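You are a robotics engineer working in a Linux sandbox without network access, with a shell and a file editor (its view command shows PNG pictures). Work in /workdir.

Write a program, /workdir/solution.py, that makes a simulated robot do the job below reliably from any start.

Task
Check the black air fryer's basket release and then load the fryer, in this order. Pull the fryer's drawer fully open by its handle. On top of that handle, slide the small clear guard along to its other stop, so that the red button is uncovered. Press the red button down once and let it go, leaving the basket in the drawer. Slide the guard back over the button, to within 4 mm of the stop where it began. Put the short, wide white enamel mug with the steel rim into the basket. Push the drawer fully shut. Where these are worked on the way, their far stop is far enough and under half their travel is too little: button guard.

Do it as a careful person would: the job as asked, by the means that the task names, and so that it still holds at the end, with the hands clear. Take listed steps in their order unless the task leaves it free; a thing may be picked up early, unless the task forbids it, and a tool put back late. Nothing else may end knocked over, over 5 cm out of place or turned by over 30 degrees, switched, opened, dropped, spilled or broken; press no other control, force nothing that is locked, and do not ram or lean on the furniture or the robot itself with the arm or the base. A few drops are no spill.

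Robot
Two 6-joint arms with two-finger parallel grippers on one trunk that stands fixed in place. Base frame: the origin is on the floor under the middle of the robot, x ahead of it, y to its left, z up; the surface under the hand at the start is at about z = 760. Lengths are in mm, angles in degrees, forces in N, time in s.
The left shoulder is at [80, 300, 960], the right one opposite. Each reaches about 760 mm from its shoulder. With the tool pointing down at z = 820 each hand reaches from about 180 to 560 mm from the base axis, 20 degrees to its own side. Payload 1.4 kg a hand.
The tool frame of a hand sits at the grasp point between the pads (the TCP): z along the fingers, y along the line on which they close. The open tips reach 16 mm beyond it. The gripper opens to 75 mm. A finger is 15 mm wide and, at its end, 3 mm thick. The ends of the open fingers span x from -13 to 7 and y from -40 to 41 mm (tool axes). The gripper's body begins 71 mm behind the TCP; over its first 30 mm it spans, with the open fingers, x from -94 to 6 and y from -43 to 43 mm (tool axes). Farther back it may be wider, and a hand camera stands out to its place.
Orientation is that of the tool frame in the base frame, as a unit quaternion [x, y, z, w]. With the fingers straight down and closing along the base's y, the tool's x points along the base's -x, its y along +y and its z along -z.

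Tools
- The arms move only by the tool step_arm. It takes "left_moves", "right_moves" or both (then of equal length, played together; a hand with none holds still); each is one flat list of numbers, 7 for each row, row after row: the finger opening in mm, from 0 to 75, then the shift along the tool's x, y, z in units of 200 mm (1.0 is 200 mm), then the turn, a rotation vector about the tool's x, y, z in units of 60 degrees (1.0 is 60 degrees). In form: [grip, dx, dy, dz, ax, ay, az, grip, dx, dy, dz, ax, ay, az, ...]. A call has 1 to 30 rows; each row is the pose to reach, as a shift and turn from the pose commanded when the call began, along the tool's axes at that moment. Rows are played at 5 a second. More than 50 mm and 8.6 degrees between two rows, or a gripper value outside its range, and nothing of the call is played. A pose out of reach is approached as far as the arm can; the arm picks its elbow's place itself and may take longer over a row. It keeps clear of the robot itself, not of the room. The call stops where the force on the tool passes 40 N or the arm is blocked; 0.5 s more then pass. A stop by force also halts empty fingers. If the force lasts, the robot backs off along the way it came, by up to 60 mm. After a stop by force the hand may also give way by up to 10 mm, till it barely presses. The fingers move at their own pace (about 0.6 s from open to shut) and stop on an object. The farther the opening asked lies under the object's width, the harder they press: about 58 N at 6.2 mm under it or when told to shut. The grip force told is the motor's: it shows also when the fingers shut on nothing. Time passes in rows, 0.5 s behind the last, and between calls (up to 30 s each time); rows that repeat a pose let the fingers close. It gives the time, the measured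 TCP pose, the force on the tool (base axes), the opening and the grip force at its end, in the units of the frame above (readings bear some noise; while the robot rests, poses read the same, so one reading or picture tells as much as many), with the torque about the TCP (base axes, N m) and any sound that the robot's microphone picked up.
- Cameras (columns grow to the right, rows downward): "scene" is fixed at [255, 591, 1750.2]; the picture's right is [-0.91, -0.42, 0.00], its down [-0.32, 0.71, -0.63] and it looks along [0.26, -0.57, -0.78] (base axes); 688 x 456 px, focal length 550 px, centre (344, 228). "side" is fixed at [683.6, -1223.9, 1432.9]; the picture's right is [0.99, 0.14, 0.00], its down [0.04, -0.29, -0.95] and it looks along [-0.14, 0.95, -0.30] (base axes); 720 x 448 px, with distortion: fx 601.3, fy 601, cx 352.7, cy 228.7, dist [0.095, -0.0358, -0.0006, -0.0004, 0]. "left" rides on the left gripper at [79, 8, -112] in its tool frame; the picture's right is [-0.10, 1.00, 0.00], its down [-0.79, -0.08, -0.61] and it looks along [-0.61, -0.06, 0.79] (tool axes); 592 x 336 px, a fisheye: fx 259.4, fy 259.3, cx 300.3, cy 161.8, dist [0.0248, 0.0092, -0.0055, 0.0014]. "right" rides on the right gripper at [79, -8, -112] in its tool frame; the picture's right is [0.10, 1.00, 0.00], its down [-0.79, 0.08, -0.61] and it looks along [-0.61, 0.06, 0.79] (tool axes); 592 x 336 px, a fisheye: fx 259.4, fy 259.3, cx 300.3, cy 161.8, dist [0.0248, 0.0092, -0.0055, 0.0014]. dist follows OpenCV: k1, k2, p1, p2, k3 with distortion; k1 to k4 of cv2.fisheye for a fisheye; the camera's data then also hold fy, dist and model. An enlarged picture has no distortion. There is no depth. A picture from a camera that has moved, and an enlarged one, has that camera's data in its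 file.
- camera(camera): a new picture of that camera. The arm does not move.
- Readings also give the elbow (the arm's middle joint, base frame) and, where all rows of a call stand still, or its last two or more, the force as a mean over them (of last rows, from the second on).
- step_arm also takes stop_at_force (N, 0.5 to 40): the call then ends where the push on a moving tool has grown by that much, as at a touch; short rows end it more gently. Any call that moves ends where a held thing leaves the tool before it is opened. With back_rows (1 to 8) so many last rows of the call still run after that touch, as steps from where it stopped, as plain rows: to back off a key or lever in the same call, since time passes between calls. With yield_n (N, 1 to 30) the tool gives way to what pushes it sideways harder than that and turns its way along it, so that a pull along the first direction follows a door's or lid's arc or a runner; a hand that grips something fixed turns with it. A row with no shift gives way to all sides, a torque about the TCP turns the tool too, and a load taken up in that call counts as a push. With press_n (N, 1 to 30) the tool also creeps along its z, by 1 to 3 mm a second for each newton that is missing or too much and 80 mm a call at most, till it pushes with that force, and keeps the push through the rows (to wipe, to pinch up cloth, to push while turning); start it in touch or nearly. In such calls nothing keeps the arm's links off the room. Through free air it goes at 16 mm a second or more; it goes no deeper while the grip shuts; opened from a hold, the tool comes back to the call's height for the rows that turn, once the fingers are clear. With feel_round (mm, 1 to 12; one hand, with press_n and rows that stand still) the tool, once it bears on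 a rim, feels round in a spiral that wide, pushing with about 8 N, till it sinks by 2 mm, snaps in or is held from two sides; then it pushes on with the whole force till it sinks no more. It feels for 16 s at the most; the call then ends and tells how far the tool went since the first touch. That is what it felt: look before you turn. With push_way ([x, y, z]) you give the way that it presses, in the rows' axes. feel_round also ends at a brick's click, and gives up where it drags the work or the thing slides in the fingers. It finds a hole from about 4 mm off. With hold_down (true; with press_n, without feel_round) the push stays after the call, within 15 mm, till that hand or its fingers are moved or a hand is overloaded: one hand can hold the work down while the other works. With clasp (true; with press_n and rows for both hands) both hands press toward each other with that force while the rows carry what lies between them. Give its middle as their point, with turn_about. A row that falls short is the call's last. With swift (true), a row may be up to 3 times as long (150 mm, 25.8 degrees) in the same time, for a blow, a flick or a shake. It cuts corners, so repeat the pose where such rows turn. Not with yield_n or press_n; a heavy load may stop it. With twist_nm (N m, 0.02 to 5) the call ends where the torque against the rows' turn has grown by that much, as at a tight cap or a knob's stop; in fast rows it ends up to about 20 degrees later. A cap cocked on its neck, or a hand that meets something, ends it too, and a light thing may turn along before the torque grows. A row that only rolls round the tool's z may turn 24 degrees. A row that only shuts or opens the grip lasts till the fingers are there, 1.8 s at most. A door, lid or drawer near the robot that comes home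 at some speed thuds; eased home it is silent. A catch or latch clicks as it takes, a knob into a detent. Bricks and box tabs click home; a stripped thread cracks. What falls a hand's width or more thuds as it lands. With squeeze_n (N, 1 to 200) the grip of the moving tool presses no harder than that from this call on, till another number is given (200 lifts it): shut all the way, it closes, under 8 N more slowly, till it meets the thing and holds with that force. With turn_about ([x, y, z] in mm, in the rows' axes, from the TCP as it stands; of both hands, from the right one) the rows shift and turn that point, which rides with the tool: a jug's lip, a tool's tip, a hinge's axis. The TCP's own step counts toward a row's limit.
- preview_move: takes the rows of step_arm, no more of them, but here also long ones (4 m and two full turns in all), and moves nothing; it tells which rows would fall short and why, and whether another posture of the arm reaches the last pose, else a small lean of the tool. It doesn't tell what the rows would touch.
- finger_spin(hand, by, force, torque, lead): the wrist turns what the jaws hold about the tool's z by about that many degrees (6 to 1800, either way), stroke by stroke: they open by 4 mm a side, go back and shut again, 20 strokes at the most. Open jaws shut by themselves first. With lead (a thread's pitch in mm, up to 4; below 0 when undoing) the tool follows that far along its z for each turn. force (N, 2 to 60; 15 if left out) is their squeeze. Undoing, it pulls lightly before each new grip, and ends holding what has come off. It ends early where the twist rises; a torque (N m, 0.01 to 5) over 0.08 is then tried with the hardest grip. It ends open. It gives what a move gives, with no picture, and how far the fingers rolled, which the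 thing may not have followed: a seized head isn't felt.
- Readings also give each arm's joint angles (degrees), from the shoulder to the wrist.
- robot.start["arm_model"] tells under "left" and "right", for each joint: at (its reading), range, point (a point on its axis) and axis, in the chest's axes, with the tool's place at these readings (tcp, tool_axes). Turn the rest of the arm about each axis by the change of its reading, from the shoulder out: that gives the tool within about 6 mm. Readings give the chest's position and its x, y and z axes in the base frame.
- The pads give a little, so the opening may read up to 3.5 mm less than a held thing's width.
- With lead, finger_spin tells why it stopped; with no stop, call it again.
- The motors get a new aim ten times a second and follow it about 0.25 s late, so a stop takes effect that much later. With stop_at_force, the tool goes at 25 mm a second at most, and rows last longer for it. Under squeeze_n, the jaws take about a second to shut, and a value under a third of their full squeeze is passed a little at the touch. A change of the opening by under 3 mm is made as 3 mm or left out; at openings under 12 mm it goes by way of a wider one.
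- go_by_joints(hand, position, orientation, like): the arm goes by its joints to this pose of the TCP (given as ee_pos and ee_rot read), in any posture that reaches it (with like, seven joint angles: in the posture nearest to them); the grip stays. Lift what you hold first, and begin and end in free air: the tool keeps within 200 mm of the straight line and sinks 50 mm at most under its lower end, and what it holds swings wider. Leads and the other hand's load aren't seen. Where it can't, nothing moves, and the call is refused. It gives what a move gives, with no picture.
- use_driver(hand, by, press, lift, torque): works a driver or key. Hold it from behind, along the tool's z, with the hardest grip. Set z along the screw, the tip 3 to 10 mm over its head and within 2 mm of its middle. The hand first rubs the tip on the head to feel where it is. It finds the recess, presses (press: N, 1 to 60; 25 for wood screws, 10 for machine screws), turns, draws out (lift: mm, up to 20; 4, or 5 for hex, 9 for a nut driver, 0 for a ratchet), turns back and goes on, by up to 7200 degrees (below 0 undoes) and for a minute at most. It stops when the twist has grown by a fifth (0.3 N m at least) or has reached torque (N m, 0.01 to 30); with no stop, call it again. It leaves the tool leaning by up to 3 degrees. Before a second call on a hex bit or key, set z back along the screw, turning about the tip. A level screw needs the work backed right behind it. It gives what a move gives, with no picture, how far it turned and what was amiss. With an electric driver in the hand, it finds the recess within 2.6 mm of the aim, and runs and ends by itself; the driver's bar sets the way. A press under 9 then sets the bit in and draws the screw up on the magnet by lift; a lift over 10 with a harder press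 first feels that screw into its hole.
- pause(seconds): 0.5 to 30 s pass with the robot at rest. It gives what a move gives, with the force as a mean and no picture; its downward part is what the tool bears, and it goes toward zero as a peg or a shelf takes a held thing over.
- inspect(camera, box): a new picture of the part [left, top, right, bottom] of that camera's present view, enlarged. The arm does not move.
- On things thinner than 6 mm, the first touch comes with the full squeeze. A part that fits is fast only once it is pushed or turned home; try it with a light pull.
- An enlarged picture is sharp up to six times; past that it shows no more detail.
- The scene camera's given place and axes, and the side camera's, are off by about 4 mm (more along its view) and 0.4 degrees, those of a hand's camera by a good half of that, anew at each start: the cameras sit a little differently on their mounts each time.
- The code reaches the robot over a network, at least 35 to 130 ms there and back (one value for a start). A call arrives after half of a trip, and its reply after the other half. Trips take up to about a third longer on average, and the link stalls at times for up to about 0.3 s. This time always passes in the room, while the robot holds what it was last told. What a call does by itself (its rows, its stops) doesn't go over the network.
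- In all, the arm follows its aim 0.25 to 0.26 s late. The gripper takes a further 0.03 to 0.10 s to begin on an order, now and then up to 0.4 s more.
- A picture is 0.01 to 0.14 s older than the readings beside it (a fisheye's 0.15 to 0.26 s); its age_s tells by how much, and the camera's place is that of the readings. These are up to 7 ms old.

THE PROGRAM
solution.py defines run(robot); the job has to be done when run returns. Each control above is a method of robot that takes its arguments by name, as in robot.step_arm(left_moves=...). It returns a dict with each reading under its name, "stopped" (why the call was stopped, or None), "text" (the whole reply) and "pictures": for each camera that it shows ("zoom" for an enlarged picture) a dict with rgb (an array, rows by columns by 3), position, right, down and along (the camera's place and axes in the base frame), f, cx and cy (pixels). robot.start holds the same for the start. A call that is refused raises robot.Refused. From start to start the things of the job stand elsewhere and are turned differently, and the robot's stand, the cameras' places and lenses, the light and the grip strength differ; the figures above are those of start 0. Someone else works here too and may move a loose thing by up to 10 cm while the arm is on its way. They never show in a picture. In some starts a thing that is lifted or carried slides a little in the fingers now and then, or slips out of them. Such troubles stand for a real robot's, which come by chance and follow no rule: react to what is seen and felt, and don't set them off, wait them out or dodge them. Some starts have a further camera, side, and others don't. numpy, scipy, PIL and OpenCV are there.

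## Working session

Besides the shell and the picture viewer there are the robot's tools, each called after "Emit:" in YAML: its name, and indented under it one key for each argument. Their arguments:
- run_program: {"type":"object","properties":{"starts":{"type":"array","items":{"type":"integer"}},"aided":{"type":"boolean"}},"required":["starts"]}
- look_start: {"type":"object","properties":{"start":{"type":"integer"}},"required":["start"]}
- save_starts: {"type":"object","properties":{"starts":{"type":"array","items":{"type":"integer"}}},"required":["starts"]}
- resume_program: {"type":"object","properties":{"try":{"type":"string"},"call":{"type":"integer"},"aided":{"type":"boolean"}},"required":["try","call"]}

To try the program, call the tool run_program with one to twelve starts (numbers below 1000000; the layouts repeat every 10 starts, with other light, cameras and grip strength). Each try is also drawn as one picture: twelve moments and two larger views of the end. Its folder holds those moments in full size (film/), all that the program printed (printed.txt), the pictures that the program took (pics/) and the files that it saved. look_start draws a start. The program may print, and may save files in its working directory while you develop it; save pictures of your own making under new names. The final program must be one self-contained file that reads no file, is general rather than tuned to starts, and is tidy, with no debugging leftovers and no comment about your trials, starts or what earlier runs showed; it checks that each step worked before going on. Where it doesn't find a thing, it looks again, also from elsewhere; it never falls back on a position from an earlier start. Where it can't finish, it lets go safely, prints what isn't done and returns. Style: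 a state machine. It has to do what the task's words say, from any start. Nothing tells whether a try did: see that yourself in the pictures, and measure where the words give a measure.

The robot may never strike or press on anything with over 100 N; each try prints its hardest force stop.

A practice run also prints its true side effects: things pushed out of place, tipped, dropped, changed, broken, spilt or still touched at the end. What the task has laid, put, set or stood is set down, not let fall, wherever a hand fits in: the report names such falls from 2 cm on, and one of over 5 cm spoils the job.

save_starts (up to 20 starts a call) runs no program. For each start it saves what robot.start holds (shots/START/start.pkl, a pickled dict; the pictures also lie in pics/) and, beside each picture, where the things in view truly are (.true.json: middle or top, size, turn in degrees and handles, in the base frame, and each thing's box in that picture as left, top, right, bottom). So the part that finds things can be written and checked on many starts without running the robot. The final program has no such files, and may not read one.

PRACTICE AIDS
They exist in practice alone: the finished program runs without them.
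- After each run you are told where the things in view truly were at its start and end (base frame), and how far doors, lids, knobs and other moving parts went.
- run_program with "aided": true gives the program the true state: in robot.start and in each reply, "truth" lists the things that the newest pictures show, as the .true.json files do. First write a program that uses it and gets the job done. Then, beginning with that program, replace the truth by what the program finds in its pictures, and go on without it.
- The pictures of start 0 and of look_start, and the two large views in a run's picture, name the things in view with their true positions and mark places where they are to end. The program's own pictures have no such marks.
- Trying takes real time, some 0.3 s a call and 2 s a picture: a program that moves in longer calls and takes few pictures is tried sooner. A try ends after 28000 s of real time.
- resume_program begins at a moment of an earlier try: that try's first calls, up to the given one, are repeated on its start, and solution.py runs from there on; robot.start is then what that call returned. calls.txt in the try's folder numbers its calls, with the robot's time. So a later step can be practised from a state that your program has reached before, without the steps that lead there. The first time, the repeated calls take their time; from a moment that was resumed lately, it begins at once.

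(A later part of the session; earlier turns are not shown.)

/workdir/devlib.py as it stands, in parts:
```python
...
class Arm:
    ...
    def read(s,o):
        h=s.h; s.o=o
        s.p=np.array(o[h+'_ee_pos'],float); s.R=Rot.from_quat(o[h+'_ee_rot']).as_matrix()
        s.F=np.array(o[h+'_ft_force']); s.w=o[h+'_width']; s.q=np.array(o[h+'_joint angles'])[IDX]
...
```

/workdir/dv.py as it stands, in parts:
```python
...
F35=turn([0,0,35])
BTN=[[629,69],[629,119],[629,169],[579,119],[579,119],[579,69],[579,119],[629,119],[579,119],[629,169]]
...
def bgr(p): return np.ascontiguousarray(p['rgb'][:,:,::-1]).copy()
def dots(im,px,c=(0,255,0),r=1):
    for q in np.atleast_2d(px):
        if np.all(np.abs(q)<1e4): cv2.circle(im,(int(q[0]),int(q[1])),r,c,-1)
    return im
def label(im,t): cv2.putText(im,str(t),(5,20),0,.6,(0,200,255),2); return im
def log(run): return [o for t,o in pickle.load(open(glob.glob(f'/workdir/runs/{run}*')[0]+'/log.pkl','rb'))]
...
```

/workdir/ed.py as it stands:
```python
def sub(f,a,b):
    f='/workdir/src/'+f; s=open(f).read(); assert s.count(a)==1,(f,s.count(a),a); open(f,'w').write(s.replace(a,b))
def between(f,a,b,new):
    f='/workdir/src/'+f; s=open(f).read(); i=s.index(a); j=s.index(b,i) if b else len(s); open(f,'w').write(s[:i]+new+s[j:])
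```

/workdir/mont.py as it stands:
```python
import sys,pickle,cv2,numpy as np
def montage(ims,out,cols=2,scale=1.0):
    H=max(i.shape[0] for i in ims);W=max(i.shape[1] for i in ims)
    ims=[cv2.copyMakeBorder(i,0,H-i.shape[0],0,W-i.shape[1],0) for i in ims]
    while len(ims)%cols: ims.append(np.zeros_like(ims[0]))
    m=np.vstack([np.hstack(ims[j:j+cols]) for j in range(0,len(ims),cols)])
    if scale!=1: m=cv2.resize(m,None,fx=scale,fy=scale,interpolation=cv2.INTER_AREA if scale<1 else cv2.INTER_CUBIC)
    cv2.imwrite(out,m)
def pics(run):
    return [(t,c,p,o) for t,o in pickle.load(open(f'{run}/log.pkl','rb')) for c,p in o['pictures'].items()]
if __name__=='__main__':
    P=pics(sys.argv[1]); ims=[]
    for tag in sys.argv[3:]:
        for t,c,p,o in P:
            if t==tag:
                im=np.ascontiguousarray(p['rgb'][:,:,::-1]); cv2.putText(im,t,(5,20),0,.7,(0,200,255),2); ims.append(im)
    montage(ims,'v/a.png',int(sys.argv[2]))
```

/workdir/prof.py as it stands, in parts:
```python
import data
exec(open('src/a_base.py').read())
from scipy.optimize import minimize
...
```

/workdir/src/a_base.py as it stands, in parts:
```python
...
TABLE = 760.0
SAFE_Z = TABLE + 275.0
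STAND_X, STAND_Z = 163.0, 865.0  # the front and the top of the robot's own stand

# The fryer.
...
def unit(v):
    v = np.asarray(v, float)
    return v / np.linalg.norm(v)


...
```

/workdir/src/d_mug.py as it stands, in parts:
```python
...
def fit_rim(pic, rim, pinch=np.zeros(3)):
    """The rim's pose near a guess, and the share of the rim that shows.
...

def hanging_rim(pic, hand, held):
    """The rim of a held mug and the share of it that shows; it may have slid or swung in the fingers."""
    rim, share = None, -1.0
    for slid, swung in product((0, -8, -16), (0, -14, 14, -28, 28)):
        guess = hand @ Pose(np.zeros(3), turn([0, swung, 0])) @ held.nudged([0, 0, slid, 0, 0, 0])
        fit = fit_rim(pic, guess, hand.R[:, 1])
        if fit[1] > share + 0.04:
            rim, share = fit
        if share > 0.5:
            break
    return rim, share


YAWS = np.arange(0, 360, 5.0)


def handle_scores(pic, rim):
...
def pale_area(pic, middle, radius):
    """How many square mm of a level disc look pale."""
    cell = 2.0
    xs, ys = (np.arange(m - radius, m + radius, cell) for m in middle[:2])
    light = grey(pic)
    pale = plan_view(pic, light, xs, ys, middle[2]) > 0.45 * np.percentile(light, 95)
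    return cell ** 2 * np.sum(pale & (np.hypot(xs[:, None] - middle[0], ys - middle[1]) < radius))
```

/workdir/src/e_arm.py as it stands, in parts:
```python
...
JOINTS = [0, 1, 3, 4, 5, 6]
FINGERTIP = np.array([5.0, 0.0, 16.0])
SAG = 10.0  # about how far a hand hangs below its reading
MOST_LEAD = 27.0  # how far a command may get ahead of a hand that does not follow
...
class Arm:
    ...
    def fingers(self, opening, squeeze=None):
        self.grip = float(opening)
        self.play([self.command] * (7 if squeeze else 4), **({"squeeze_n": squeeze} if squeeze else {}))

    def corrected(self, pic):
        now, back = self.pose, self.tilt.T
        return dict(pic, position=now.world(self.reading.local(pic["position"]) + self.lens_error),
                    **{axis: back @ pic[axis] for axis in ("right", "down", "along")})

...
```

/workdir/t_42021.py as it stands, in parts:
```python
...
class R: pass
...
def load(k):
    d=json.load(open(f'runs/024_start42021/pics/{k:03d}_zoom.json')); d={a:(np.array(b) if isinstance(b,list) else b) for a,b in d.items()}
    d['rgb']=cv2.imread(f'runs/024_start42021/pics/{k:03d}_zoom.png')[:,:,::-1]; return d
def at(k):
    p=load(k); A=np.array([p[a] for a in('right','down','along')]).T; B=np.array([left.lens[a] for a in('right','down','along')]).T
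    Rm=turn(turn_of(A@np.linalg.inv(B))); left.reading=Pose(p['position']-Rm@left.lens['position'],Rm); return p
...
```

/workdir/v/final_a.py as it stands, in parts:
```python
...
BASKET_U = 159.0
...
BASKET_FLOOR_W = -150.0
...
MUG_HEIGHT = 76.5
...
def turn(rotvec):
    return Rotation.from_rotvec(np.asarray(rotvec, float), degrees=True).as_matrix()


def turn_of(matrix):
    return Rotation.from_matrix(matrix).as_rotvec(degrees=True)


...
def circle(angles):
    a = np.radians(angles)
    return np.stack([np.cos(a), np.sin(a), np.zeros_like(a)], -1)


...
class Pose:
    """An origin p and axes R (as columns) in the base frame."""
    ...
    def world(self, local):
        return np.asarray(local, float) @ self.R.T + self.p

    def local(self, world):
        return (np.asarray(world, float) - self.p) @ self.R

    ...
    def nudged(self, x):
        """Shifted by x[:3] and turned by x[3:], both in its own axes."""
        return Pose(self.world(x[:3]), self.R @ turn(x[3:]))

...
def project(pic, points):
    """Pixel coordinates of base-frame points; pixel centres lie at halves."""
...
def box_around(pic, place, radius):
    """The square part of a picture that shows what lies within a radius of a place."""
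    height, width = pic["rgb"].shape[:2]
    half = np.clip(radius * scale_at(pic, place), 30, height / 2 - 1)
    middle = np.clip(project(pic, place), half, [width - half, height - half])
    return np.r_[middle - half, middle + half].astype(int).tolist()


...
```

```bash
cd /workdir && python3 - <<'EOF'
s=open('t_42021.py').read().split('rng=np.random')[0]
open('t_42021b.py','w').write(s+'''
rng=np.random.default_rng(0); H0=held; ims=[]; res=[]
p=left.corrected(at(292)); hand=left.pose
for n in range(25):
    held=Pose(rng.normal(size=3)*[3,1,4],turn(rng.normal(size=3)*[3,4,0]))@H0
    for slid, swung in product((0, -8, -16), (0, -14, 14, -28, 28)):
        guess = hand @ Pose(np.zeros(3), turn([0, swung, 0])) @ held.nudged([0, 0, slid, 0, 0, 0])
        f,s=fit_rim(p,guess,hand.R[:,1]); q=hand.local(f.p)
        res.append((s,np.linalg.norm(q-H0.p),q,turn_of(H0.R.T@hand.R.T@f.R),f))
far=sorted([r for r in res if r[1]>10],key=lambda r:-r[0])
for r in far[:8]: print(r[:4],box_around(left.lens,r[2],70))
print(np.percentile([r[0] for r in res if r[1]<4],[0,10,50,90,100]))
montage([dots(bgr(p),project(p,r[4].world(40*circle(np.arange(0,360,6.)))),r=2) for r in far[:4]],'v/a.png',4,0.6)
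''')
EOF
python3 t_42021b.py | tail -9
```

```text
(np.float32(0.5445968), np.float64(35.05140693222508), array([ 3.6 , 39.15, 21.51]), array([29.66, 14.4 , -2.17])) [251, 4, 483, 236]
(np.float32(0.5419096), np.float64(46.08411421719959), array([-2.54, 41.51, 32.73]), array([31.04, 10.19,  0.3 ])) [259, 13, 473, 227]
(np.float32(0.53279823), np.float64(28.41936525564345), array([ 7.65, 40.73, 13.83]), array([30.99,  9.93, -1.51])) [251, 0, 495, 244]
(np.float32(0.49651167), np.float64(41.93454269391106), array([-2.  , 38.99, 28.66]), array([30.26, 13.5 , -2.1 ])) [254, 13, 474, 232]
(np.float32(0.4928438), np.float64(46.330752425488235), array([-2.7 , 39.69, 33.03]), array([29.83, 14.05, -1.62])) [257, 13, 471, 227]
(np.float32(0.48002583), np.float64(29.21188596896376), array([ 9.23, 38.85, 14.17]), array([33.88,  8.78, -0.35])) [247, 0, 493, 245]
(np.float32(0.46711257), np.float64(35.13050535083936), array([ 4.54, 41.95, 21.35]), array([32.98, 10.05, -0.95])) [256, 3, 488, 234]
(np.float32(0.46513936), np.float64(31.1507383627933), array([ 8.21, 41.09, 16.49]), array([32.96,  5.88,  0.28])) [252, 0, 493, 241]
[0.14 0.29 0.46 0.51 0.56]
```

View /workdir/v/a.png

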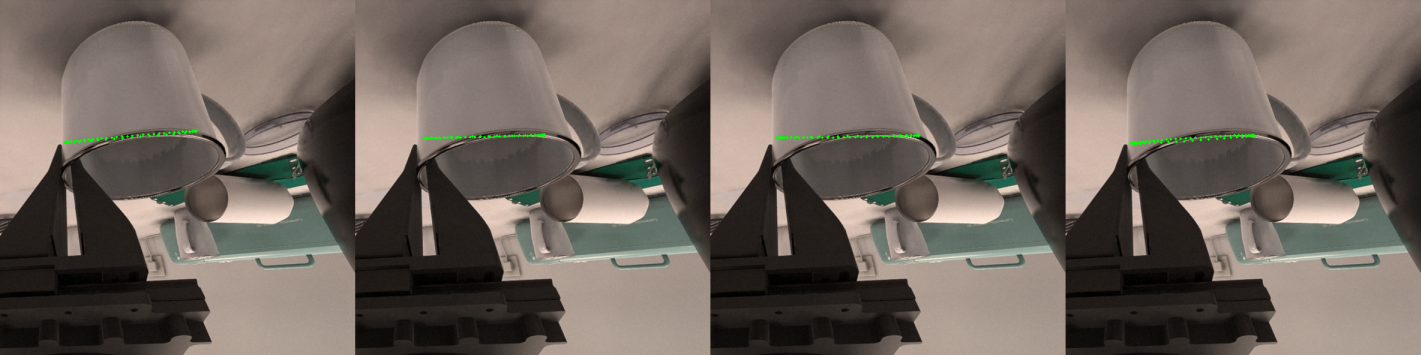

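```bash
cd /workdir && cat > /tmp/e7.py <<'EOF'
import sys; sys.path.insert(0,'/workdir')
from ed import *
between('d_mug.py','def hanging_rim','YAWS = np.arange','''def hanging_rim(pic, hand, held):
    """The rim of a held mug and the share of it that shows; it may have slid or swung in the fingers."""
    best = hand @ held, 0.0
    for slid, swung in product((0, -8, -16), (0, -14, 14, -28, 28)):
        guess = hand @ Pose(np.zeros(3), turn([0, swung, 0])) @ held.nudged([0, 0, slid, 0, 0, 0])
        rim, share = fit_rim(pic, guess, hand.R[:, 1])
        pinched = rim.local(hand.world(FINGERTIP))[2] < -3
        edge_on = unit(rim.local(pic["position"]))[2] < 0.2  # such a ring would fit any line
        if pinched and not edge_on and share > best[1] + 0.04:
            best = rim, share
        if best[1] > 0.5:
            break
    return best


''')
sub('e_arm.py','FINGERTIP = np.array([5.0, 0.0, 16.0])\n','')
sub('a_base.py','''SAFE_Z = TABLE + 275.0
''','''SAFE_Z = TABLE + 275.0
FINGERTIP = np.array([5.0, 0.0, 16.0])  # in the tool's axes
''')
EOF
python3 /tmp/e7.py; python3 t_42021b.py >/dev/null; cat > t_held2.py <<'EOF'
from dv import *
rng=np.random.default_rng(int(sys.argv[1])); res=[]
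for run,h,pic,P,H in pickle.load(open('v/held.pkl','rb')):
    P,H=Pose(*P),Pose(*H); true=P@H
    el=unit(true.local(pic['position']))[2]; tip=true.local(P.world(FINGERTIP))[2]
    worst=(0,0,0)
    G=Pose(rng.normal(size=3)*[3,0.5,3],turn(rng.normal(size=3)*[1,3,0]))@H
    # best wrong fit that passes the plausibility tests
    for slid, swung in product((0, -8, -16), (0, -14, 14, -28, 28)):
        guess = P @ Pose(np.zeros(3), turn([0, swung, 0])) @ G.nudged([0, 0, slid, 0, 0, 0])
        rim,share=fit_rim(pic,guess,P.R[:,1]); d=np.linalg.norm(rim.p-true.p); a=np.degrees(np.linalg.norm(rim.R[:,2]-true.R[:,2]))
        if (d>7 or a>7) and rim.local(P.world(FINGERTIP))[2]<-3 and unit(rim.local(pic['position']))[2]>0.2: worst=max(worst,(share,d,a))
    r,s=hanging_rim(pic,P,G)
    res.append([100*el,tip,100*s,np.linalg.norm(r.p-true.p),100*worst[0],*worst[1:]])
res=np.array(res); print('elev tip share err | wrong share d a'); print(np.percentile(res,[0,50,100],axis=0).round()); print(res[np.argsort(-res[:,4])[:5]].round())
EOF
(python3 t_held2.py 1 > /tmp/m1.txt & python3 t_held2.py 2 > /tmp/m2.txt; wait); cat /tmp/m1.txt /tmp/m2.txt
```

```text
elev tip share err | wrong share d a
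[[ 41. -31.  39.   0.  14.   4.   3.]
 [ 48. -26.  53.   1.  30.  13.   9.]
 [ 67. -22.  71.   3.  53.  41.  27.]]
[[ 46. -25.  54.   2.  53.   8.   3.]
 [ 48. -27.  71.   1.  39.  15.   9.]
 [ 50. -27.  54.   2.  39.   8.   3.]
 [ 49. -24.  53.   3.  36.  14.  11.]
 [ 51. -24.  66.   1.  36.   9.   8.]]
elev tip share err | wrong share d a
[[ 41. -31.  43.   0.  12.   5.   4.]
 [ 48. -26.  53.   1.  28.  13.  11.]
 [ 67. -22.  68.   3.  38.  32.  28.]]
[[ 48. -27.  68.   1.  38.  12.  11.]
 [ 45. -31.  52.   1.  38.   8.   6.]
 [ 67. -26.  51.   1.  38.   6.   8.]
 [ 49. -24.  50.   1.  37.  16.  10.]
 [ 51. -24.  64.   1.  36.   8.   9.]]
```

```bash
cd /workdir && cat > t_pale.py <<'EOF'
from dv import *
import os
cases=[]
def things(o):
    t=o.get('truth') or []
    return {x['name']:x for x in (t if isinstance(t,list) else t['things'])}
for run in sorted(glob.glob('runs/02*')):
    i=int(run.split('start')[1])%10; B=Pose(np.r_[BTN[i],955],F35).world([BASKET_U-235,0,0])
    if os.path.exists(run+'/log.pkl'):
        L=[o for t,o in pickle.load(open(run+'/log.pkl','rb'))]; T={}
        for k,o in enumerate(L):
            T.update(things(o))
            if k and 'left' in o.get('pictures',{}) and 'check_basket' in o['stack']:
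                c=T['enamel mug']['centre']; cases.append((run[5:],dict(o['pictures']['left']),B,np.hypot(*(c[:2]-B[:2]))<90))
    else:
        fs=sorted(glob.glob(run+'/pics/*_left.png'))[1:]
        for f in fs:
            d=json.load(open(f[:-3]+'json')); d={a:(np.array(b) if isinstance(b,list) else b) for a,b in d.items()}; d['rgb']=cv2.imread(f)[:,:,::-1]
            cases.append((run[5:],d,B,f==fs[-1] and '42021' not in f))
rng=np.random.default_rng(0); ims=[]
for name,p,B,inside_ in cases:
    p['position']=np.array(p['position'])-[0,0,10]
    old=pale_area(p,B+[0,0,-18],85); vals=[]
    mid=B+[0,0,BASKET_FLOOR_W+MUG_HEIGHT]
    for n in range(40):
        Rr=turn(rng.normal(size=3)*2.0); q=dict(p,**{a:Rr@p[a] for a in('right','down','along')})
        vals.append(pale_area(q,mid+rng.normal(size=3)*6,55))
    print(name,int(inside_),old,pale_area(p,mid,55),min(vals),max(vals))
    ims.append(label(dots(bgr(p),project(p,mid+55*circle(np.arange(0,360,6.)))),name))
montage(ims[::3],'v/a.png',4,0.6)
EOF
python3 t_pale.py
```

```text
020_start1626 1 3584.0 5628.0 3344.0 6260.0
020_start2737 1 2120.0 2948.0 1384.0 3928.0
020_start3155 1 2376.0 3088.0 1624.0 4660.0
020_start5170 1 2548.0 4688.0 2496.0 5120.0
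020_start6281 1 5048.0 4480.0 2168.0 5648.0
020_start7392 1 2412.0 4340.0 2088.0 5012.0
020_start8403 1 3128.0 3720.0 1128.0 5840.0
020_start9514 1 2680.0 4892.0 3024.0 5792.0
021_start200 0 0.0 0.0 0.0 0.0
021_start200 0 0.0 0.0 0.0 0.0
021_start200 0 0.0 0.0 0.0 0.0
021_start200 0 0.0 0.0 0.0 0.0
021_start200 1 2624.0 4996.0 2312.0 5328.0
021_start202 0 0.0 0.0 0.0 0.0
021_start202 1 2412.0 4268.0 2456.0 5116.0
021_start203 1 2984.0 4932.0 1868.0 5780.0
021_start206 0 0.0 0.0 0.0 0.0
021_start206 1 3384.0 5204.0 2676.0 6036.0
021_start208 1 2240.0 4048.0 2160.0 4680.0
021_start209 1 3492.0 5520.0 3772.0 6052.0
022_start213 1 3132.0 5068.0 2028.0 5956.0
022_start214 1 1960.0 3384.0 1656.0 4776.0
022_start216 1 3476.0 4832.0 2380.0 6076.0
023_start214 1 2084.0 3676.0 1928.0 4792.0
023_start215 1 2668.0 4560.0 2152.0 5568.0
023_start217 1 2620.0 4024.0 2280.0 5596.0
023_start223 0 604.0 0.0 0.0 0.0
023_start223 1 3060.0 5008.0 2848.0 6044.0
024_start18087 1 2500.0 3916.0 2004.0 5032.0
024_start29098 1 3196.0 5744.0 2644.0 5932.0
024_start30109 1 2744.0 4944.0 1960.0 5240.0
024_start31010 1 2300.0 4056.0 1972.0 4500.0
024_start42021 0 3824.0 0.0 0.0 0.0
024_start53032 1 2200.0 3924.0 2188.0 4792.0
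024_start64043 0 688.0 0.0 0.0 0.0
024_start64043 1 3060.0 4908.0 2728.0 5572.0
024_start75054 1 2540.0 4624.0 2896.0 5592.0
024_start86065 1 2848.0 3680.0 1600.0 4688.0
024_start97076 1 3352.0 4988.0 2376.0 5896.0
025_start42021 1 5688.0 3592.0 1720.0 4620.0
025_start64043 1 3364.0 4988.0 3140.0 5960.0
```

View /workdir/v/a.png

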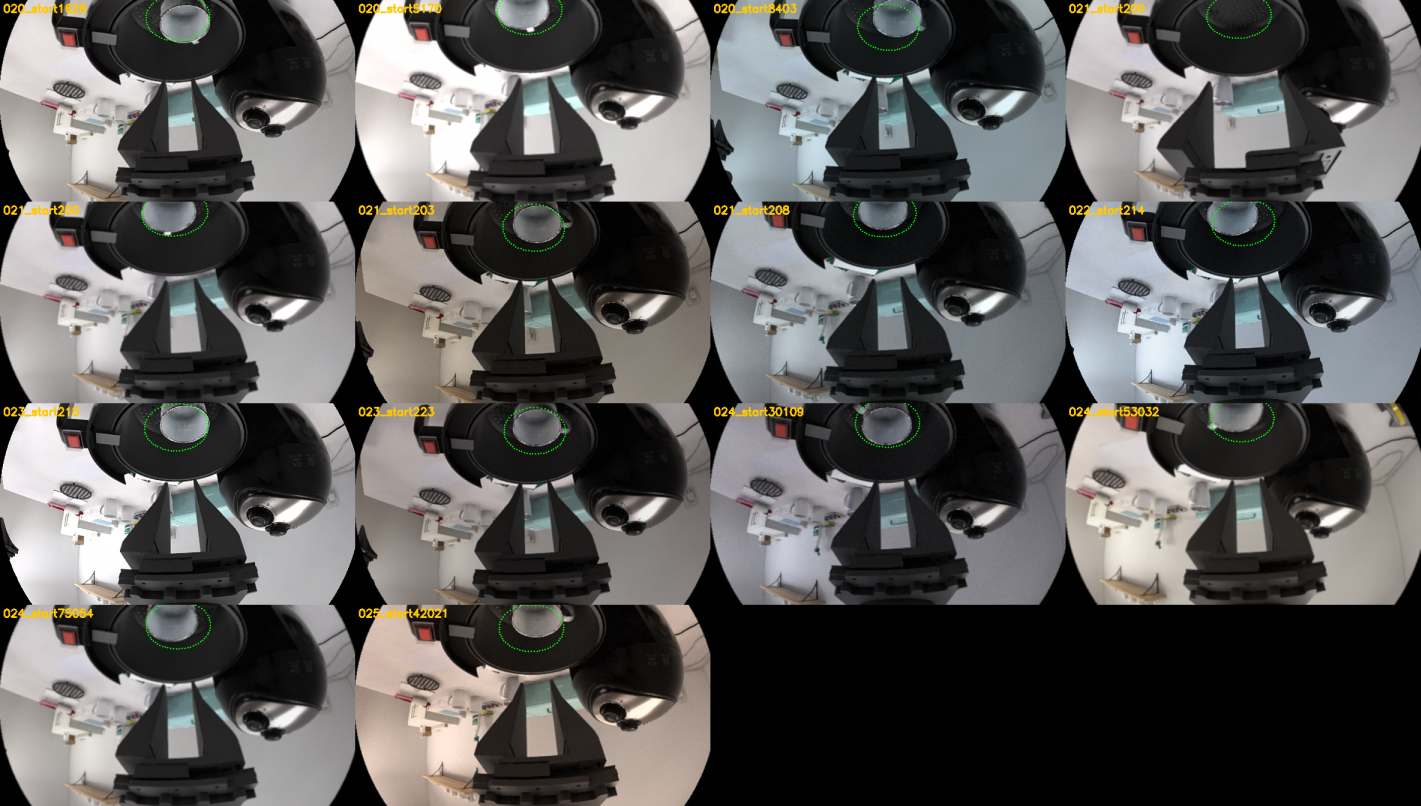

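```bash
cd /workdir && grep -h " basket " runs/02*/out.txt | sed 's/||.*//' | awk '{printf "%s ",$NF}'; echo; grep -h " grip \[" runs/02*/out.txt | sed 's/||.*//' | awk '{printf "%s ",$NF}'; echo; grep -h " sight \[" runs/02*/out.txt | sed 's/||.*//' | awk '{print $NF}' | sort -n | head -12 | tr '\n' ' '; echo;  grep -h " rim " runs/02[0-1]*/out.txt runs/02[3-5]*/out.txt | sed 's/||.*//' | awk '{print $NF}' | sort -n | head -12 | tr '\n' ' '; echo; grep -h " guard " runs/02*/out.txt | sed 's/||.*//' | awk '{$1="";$2="";print}' | tr -d '()' | sort -k2 -n | awk '{printf "%s/%s/%s ",$1,$2,$3}'
```

```text
0.48 0.32 0.47 0.43 0.42 0.43 0.34 0.43 0.46 0.52 0.34 0.45 0.46 0.35 0.47 0.44 0.39 0.48 0.36 0.43 0.36 0.34 
0.76 0.76 0.82 0.94 0.80 0.80 0.84 0.81 0.84 0.84 0.76 0.70 0.72 0.73 0.82 0.81 0.75 0.79 0.80 0.76 0.71 0.84 0.77 
0.78 0.81 0.81 0.82 0.83 0.83 0.84 0.85 0.85 0.85 0.85 0.85 
0.11 0.22 0.24 0.33 0.33 0.45 0.60 0.61 0.61 0.63 0.63 0.64 
1.00/0.43/5.04 1.50/0.43/5.06 1.50/0.44/5.03 1.50/0.44/5.07 1.75/0.44/5.06 2.00/0.44/4.88 2.00/0.44/4.89 2.00/0.44/4.93 1.75/0.45/4.88 1.75/0.45/4.98 2.25/0.45/4.94 1.25/0.46/5.04 1.50/0.46/4.89 1.50/0.46/4.99 1.75/0.46/4.71 2.00/0.46/4.95 2.25/0.46/4.89 2.25/0.46/4.93 1.50/0.47/4.87 2.00/0.47/3.59 2.00/0.47/4.61 2.00/0.47/5.09 2.25/0.47/4.87 2.25/0.47/4.91 2.25/0.47/4.93 1.50/0.48/4.70 2.00/0.48/4.72 2.25/0.48/4.73 2.25/0.48/4.75 2.25/0.48/4.90 2.50/0.48/4.95 1.25/0.49/4.69 1.75/0.49/4.80 1.75/0.49/4.83 2.00/0.49/4.68 2.00/0.49/4.77 2.00/0.49/4.93 2.25/0.49/4.63 2.50/0.49/4.84 1.25/0.50/4.82 1.50/0.50/4.69 1.50/0.50/4.82 1.75/0.50/4.65 1.75/0.50/4.76 2.00/0.50/4.71 2.00/0.50/4.72 2.00/0.50/4.89 2.00/0.50/4.91 1.75/0.51/4.79 2.00/0.51/4.70 2.00/0.51/4.73 2.00/0.51/4.89 2.00/0.51/4.91 1.50/0.52/4.73 1.50/0.52/4.82 1.75/0.52/4.76 1.75/0.52/4.79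 2.00/0.52/4.83 2.00/0.52/4.83 2.00/0.52/5.00 1.50/0.53/4.81 1.75/0.53/4.68 1.75/0.53/4.74 1.75/0.53/4.83 1.75/0.53/4.96 2.00/0.53/4.78 1.50/0.54/4.83 1.50/0.54/4.90 1.50/0.55/4.85 2.25/0.55/4.74 -0.25/1.41/3.67 -0.25/1.42/3.56 -0.25/1.44/3.67 -0.25/1.44/3.88 -0.25/1.46/3.64 -0.25/1.47/3.71 -0.25/1.47/3.74 -0.25/1.47/3.80 -0.25/1.47/3.81 -0.25/1.47/3.83 0.00/1.47/3.85 -0.25/1.48/3.65 -0.25/1.48/3.77 -0.25/1.50/3.55 -0.25/1.50/3.55 -0.25/1.50/3.62 -0.25/1.50/3.66 -0.25/1.50/3.69 -0.25/1.50/3.77 0.00/1.50/3.88 0.00/1.50/3.91 -0.25/1.51/3.47 -0.25/1.51/3.54 -0.25/1.52/3.66 -0.25/1.52/3.74 0.00/1.52/3.91 -0.25/1.54/3.50 -0.25/1.55/3.77 -0.25/1.56/3.35 -0.25/1.56/3.40 -0.25/1.56/3.45 -0.25/1.56/3.69 -0.25/1.57/3.44 -0.25/1.57/3.51 -0.25/1.58/3.43 -0.25/1.58/3.47 -0.25/1.58/3.49 -0.25/1.58/3.52 -0.25/1.59/3.39 -0.25/1.60/3.42 -0.25/1.60/3.49 -0.25/1.60/3.50 -0.25/1.60/3.61 0.00/1.61/3.42 -0.25/1.63/3.50 -0.25/1.66/3.55 
```

```bash
cd /workdir && grep -n "0.47 3.59" runs/02*/out.txt | cut -c1-200; f=$(grep -l "0.47 3.59" runs/02*/out.txt); grep -E "guard|pinch|slid|==" $f | cut -c1-150 | sed -n 1,30p; grep -E " rim (left|right) " runs/02[0135]*/out.txt | sed 's/||.*//' | awk '$NF<0.5' | cut -c1-150
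```

```text
runs/025_start42021/out.txt:48:119 guard (2.00 0.47 3.59)
  1 == survey
  8 == find_mug
 14 == move_mug
 44 == find_mug || 0.0 0.0 -0.0 [629.0, 119.0, 950.0] [[380.0, -145.0, 799.0], 0]
 52 == open_drawer
 93 == open_guard
100 guard (-0.25 1.41 3.67)
107 pinch 32.30 [-2.   0.1 -4.2]
112 slid 12.41 32.30 [-14.    0.4  -4.4] || 235.0 11.2 -0.0 [436.0, -17.0, 949.0] [[380.0, -145.0, 799.0], 0]
115 == open_guard || 235.0 12.1 -0.0 [437.0, -16.0, 950.0] [[380.0, -145.0, 799.0], 0]
119 guard (2.00 0.47 3.59)
126 pinch 32.10 [-1.1  0.1 -1.7]
132 slid 15.53 32.10 [-12.6   0.6  -3.3] || 235.0 22.0 -0.0 [436.0, -17.0, 948.0] [[380.0, -145.0, 799.0], 0]
135 == open_guard || 235.0 22.0 -0.0 [437.0, -16.0, 950.0] [[380.0, -145.0, 799.0], 0]
139 guard (2.25 0.47 4.91)
139 == hold_handle
153 == press_button
162 guard (2.25 0.46 4.89)
187 == shut_guard || 232.6 22.0 -0.0 [439.0, -15.0, 950.0] [[365.0, -75.0, 799.0], 0]
192 guard (2.00 0.49 4.93)
200 pinch 32.30 [-25.    0.6  -2.3] || 232.7 22.0 -0.0 [439.0, -15.0, 950.0] [[365.0, -75.0, 799.0], 0]
209 slid 13.82 32.30 [-2.7  0.2 -2.5] || 232.6 -0.0 -0.0 [439.0, -15.0, 950.0] [[365.0, -75.0, 799.0], 0]
212 == shut_guard
216 guard (-0.25 1.48 3.65)
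216 == free_handle
223 == find_mug
233 == move_mug
261 == find_mug || 232.6 0.0 -0.0 [439.0, -15.0, 950.0] [[324.0, -128.0, 799.0], 0]
269 == take_mug
286 == load_mug || 232.6 0.0 -0.0 [439.0, -15.0, 950.0] [[322.0, -121.0, 815.0], 1]
runs/020_start1626/out.txt:127 rim right 0.08 [ -3.7  41.6 -34.5] [-10.2   3.7   0.6] 0.45 
runs/021_start200/out.txt:222 rim left 0.20 [ -9.    2.9 -30.2] [-1.8  2.7 -0.6] 0.33
runs/021_start200/out.txt:248 rim left 0.18 [-11.9   9.4 -23.7] [-1.2  3.4 -1.2] 0.24
runs/021_start200/out.txt:274 rim left 0.18 [ -9.5   2.5 -29.4] [-2.1  2.8 -0.7] 0.33
runs/021_start200/out.txt:300 rim left 0.18 [-14.3  13.3 -14.5] [-0.9  3.6 -0.3] 0.22
runs/021_start203/out.txt: 26 rim right 0.08 [  8.9 -27.7  -7.1] [-0.2 -0.8 -0.1] 0.11 
```

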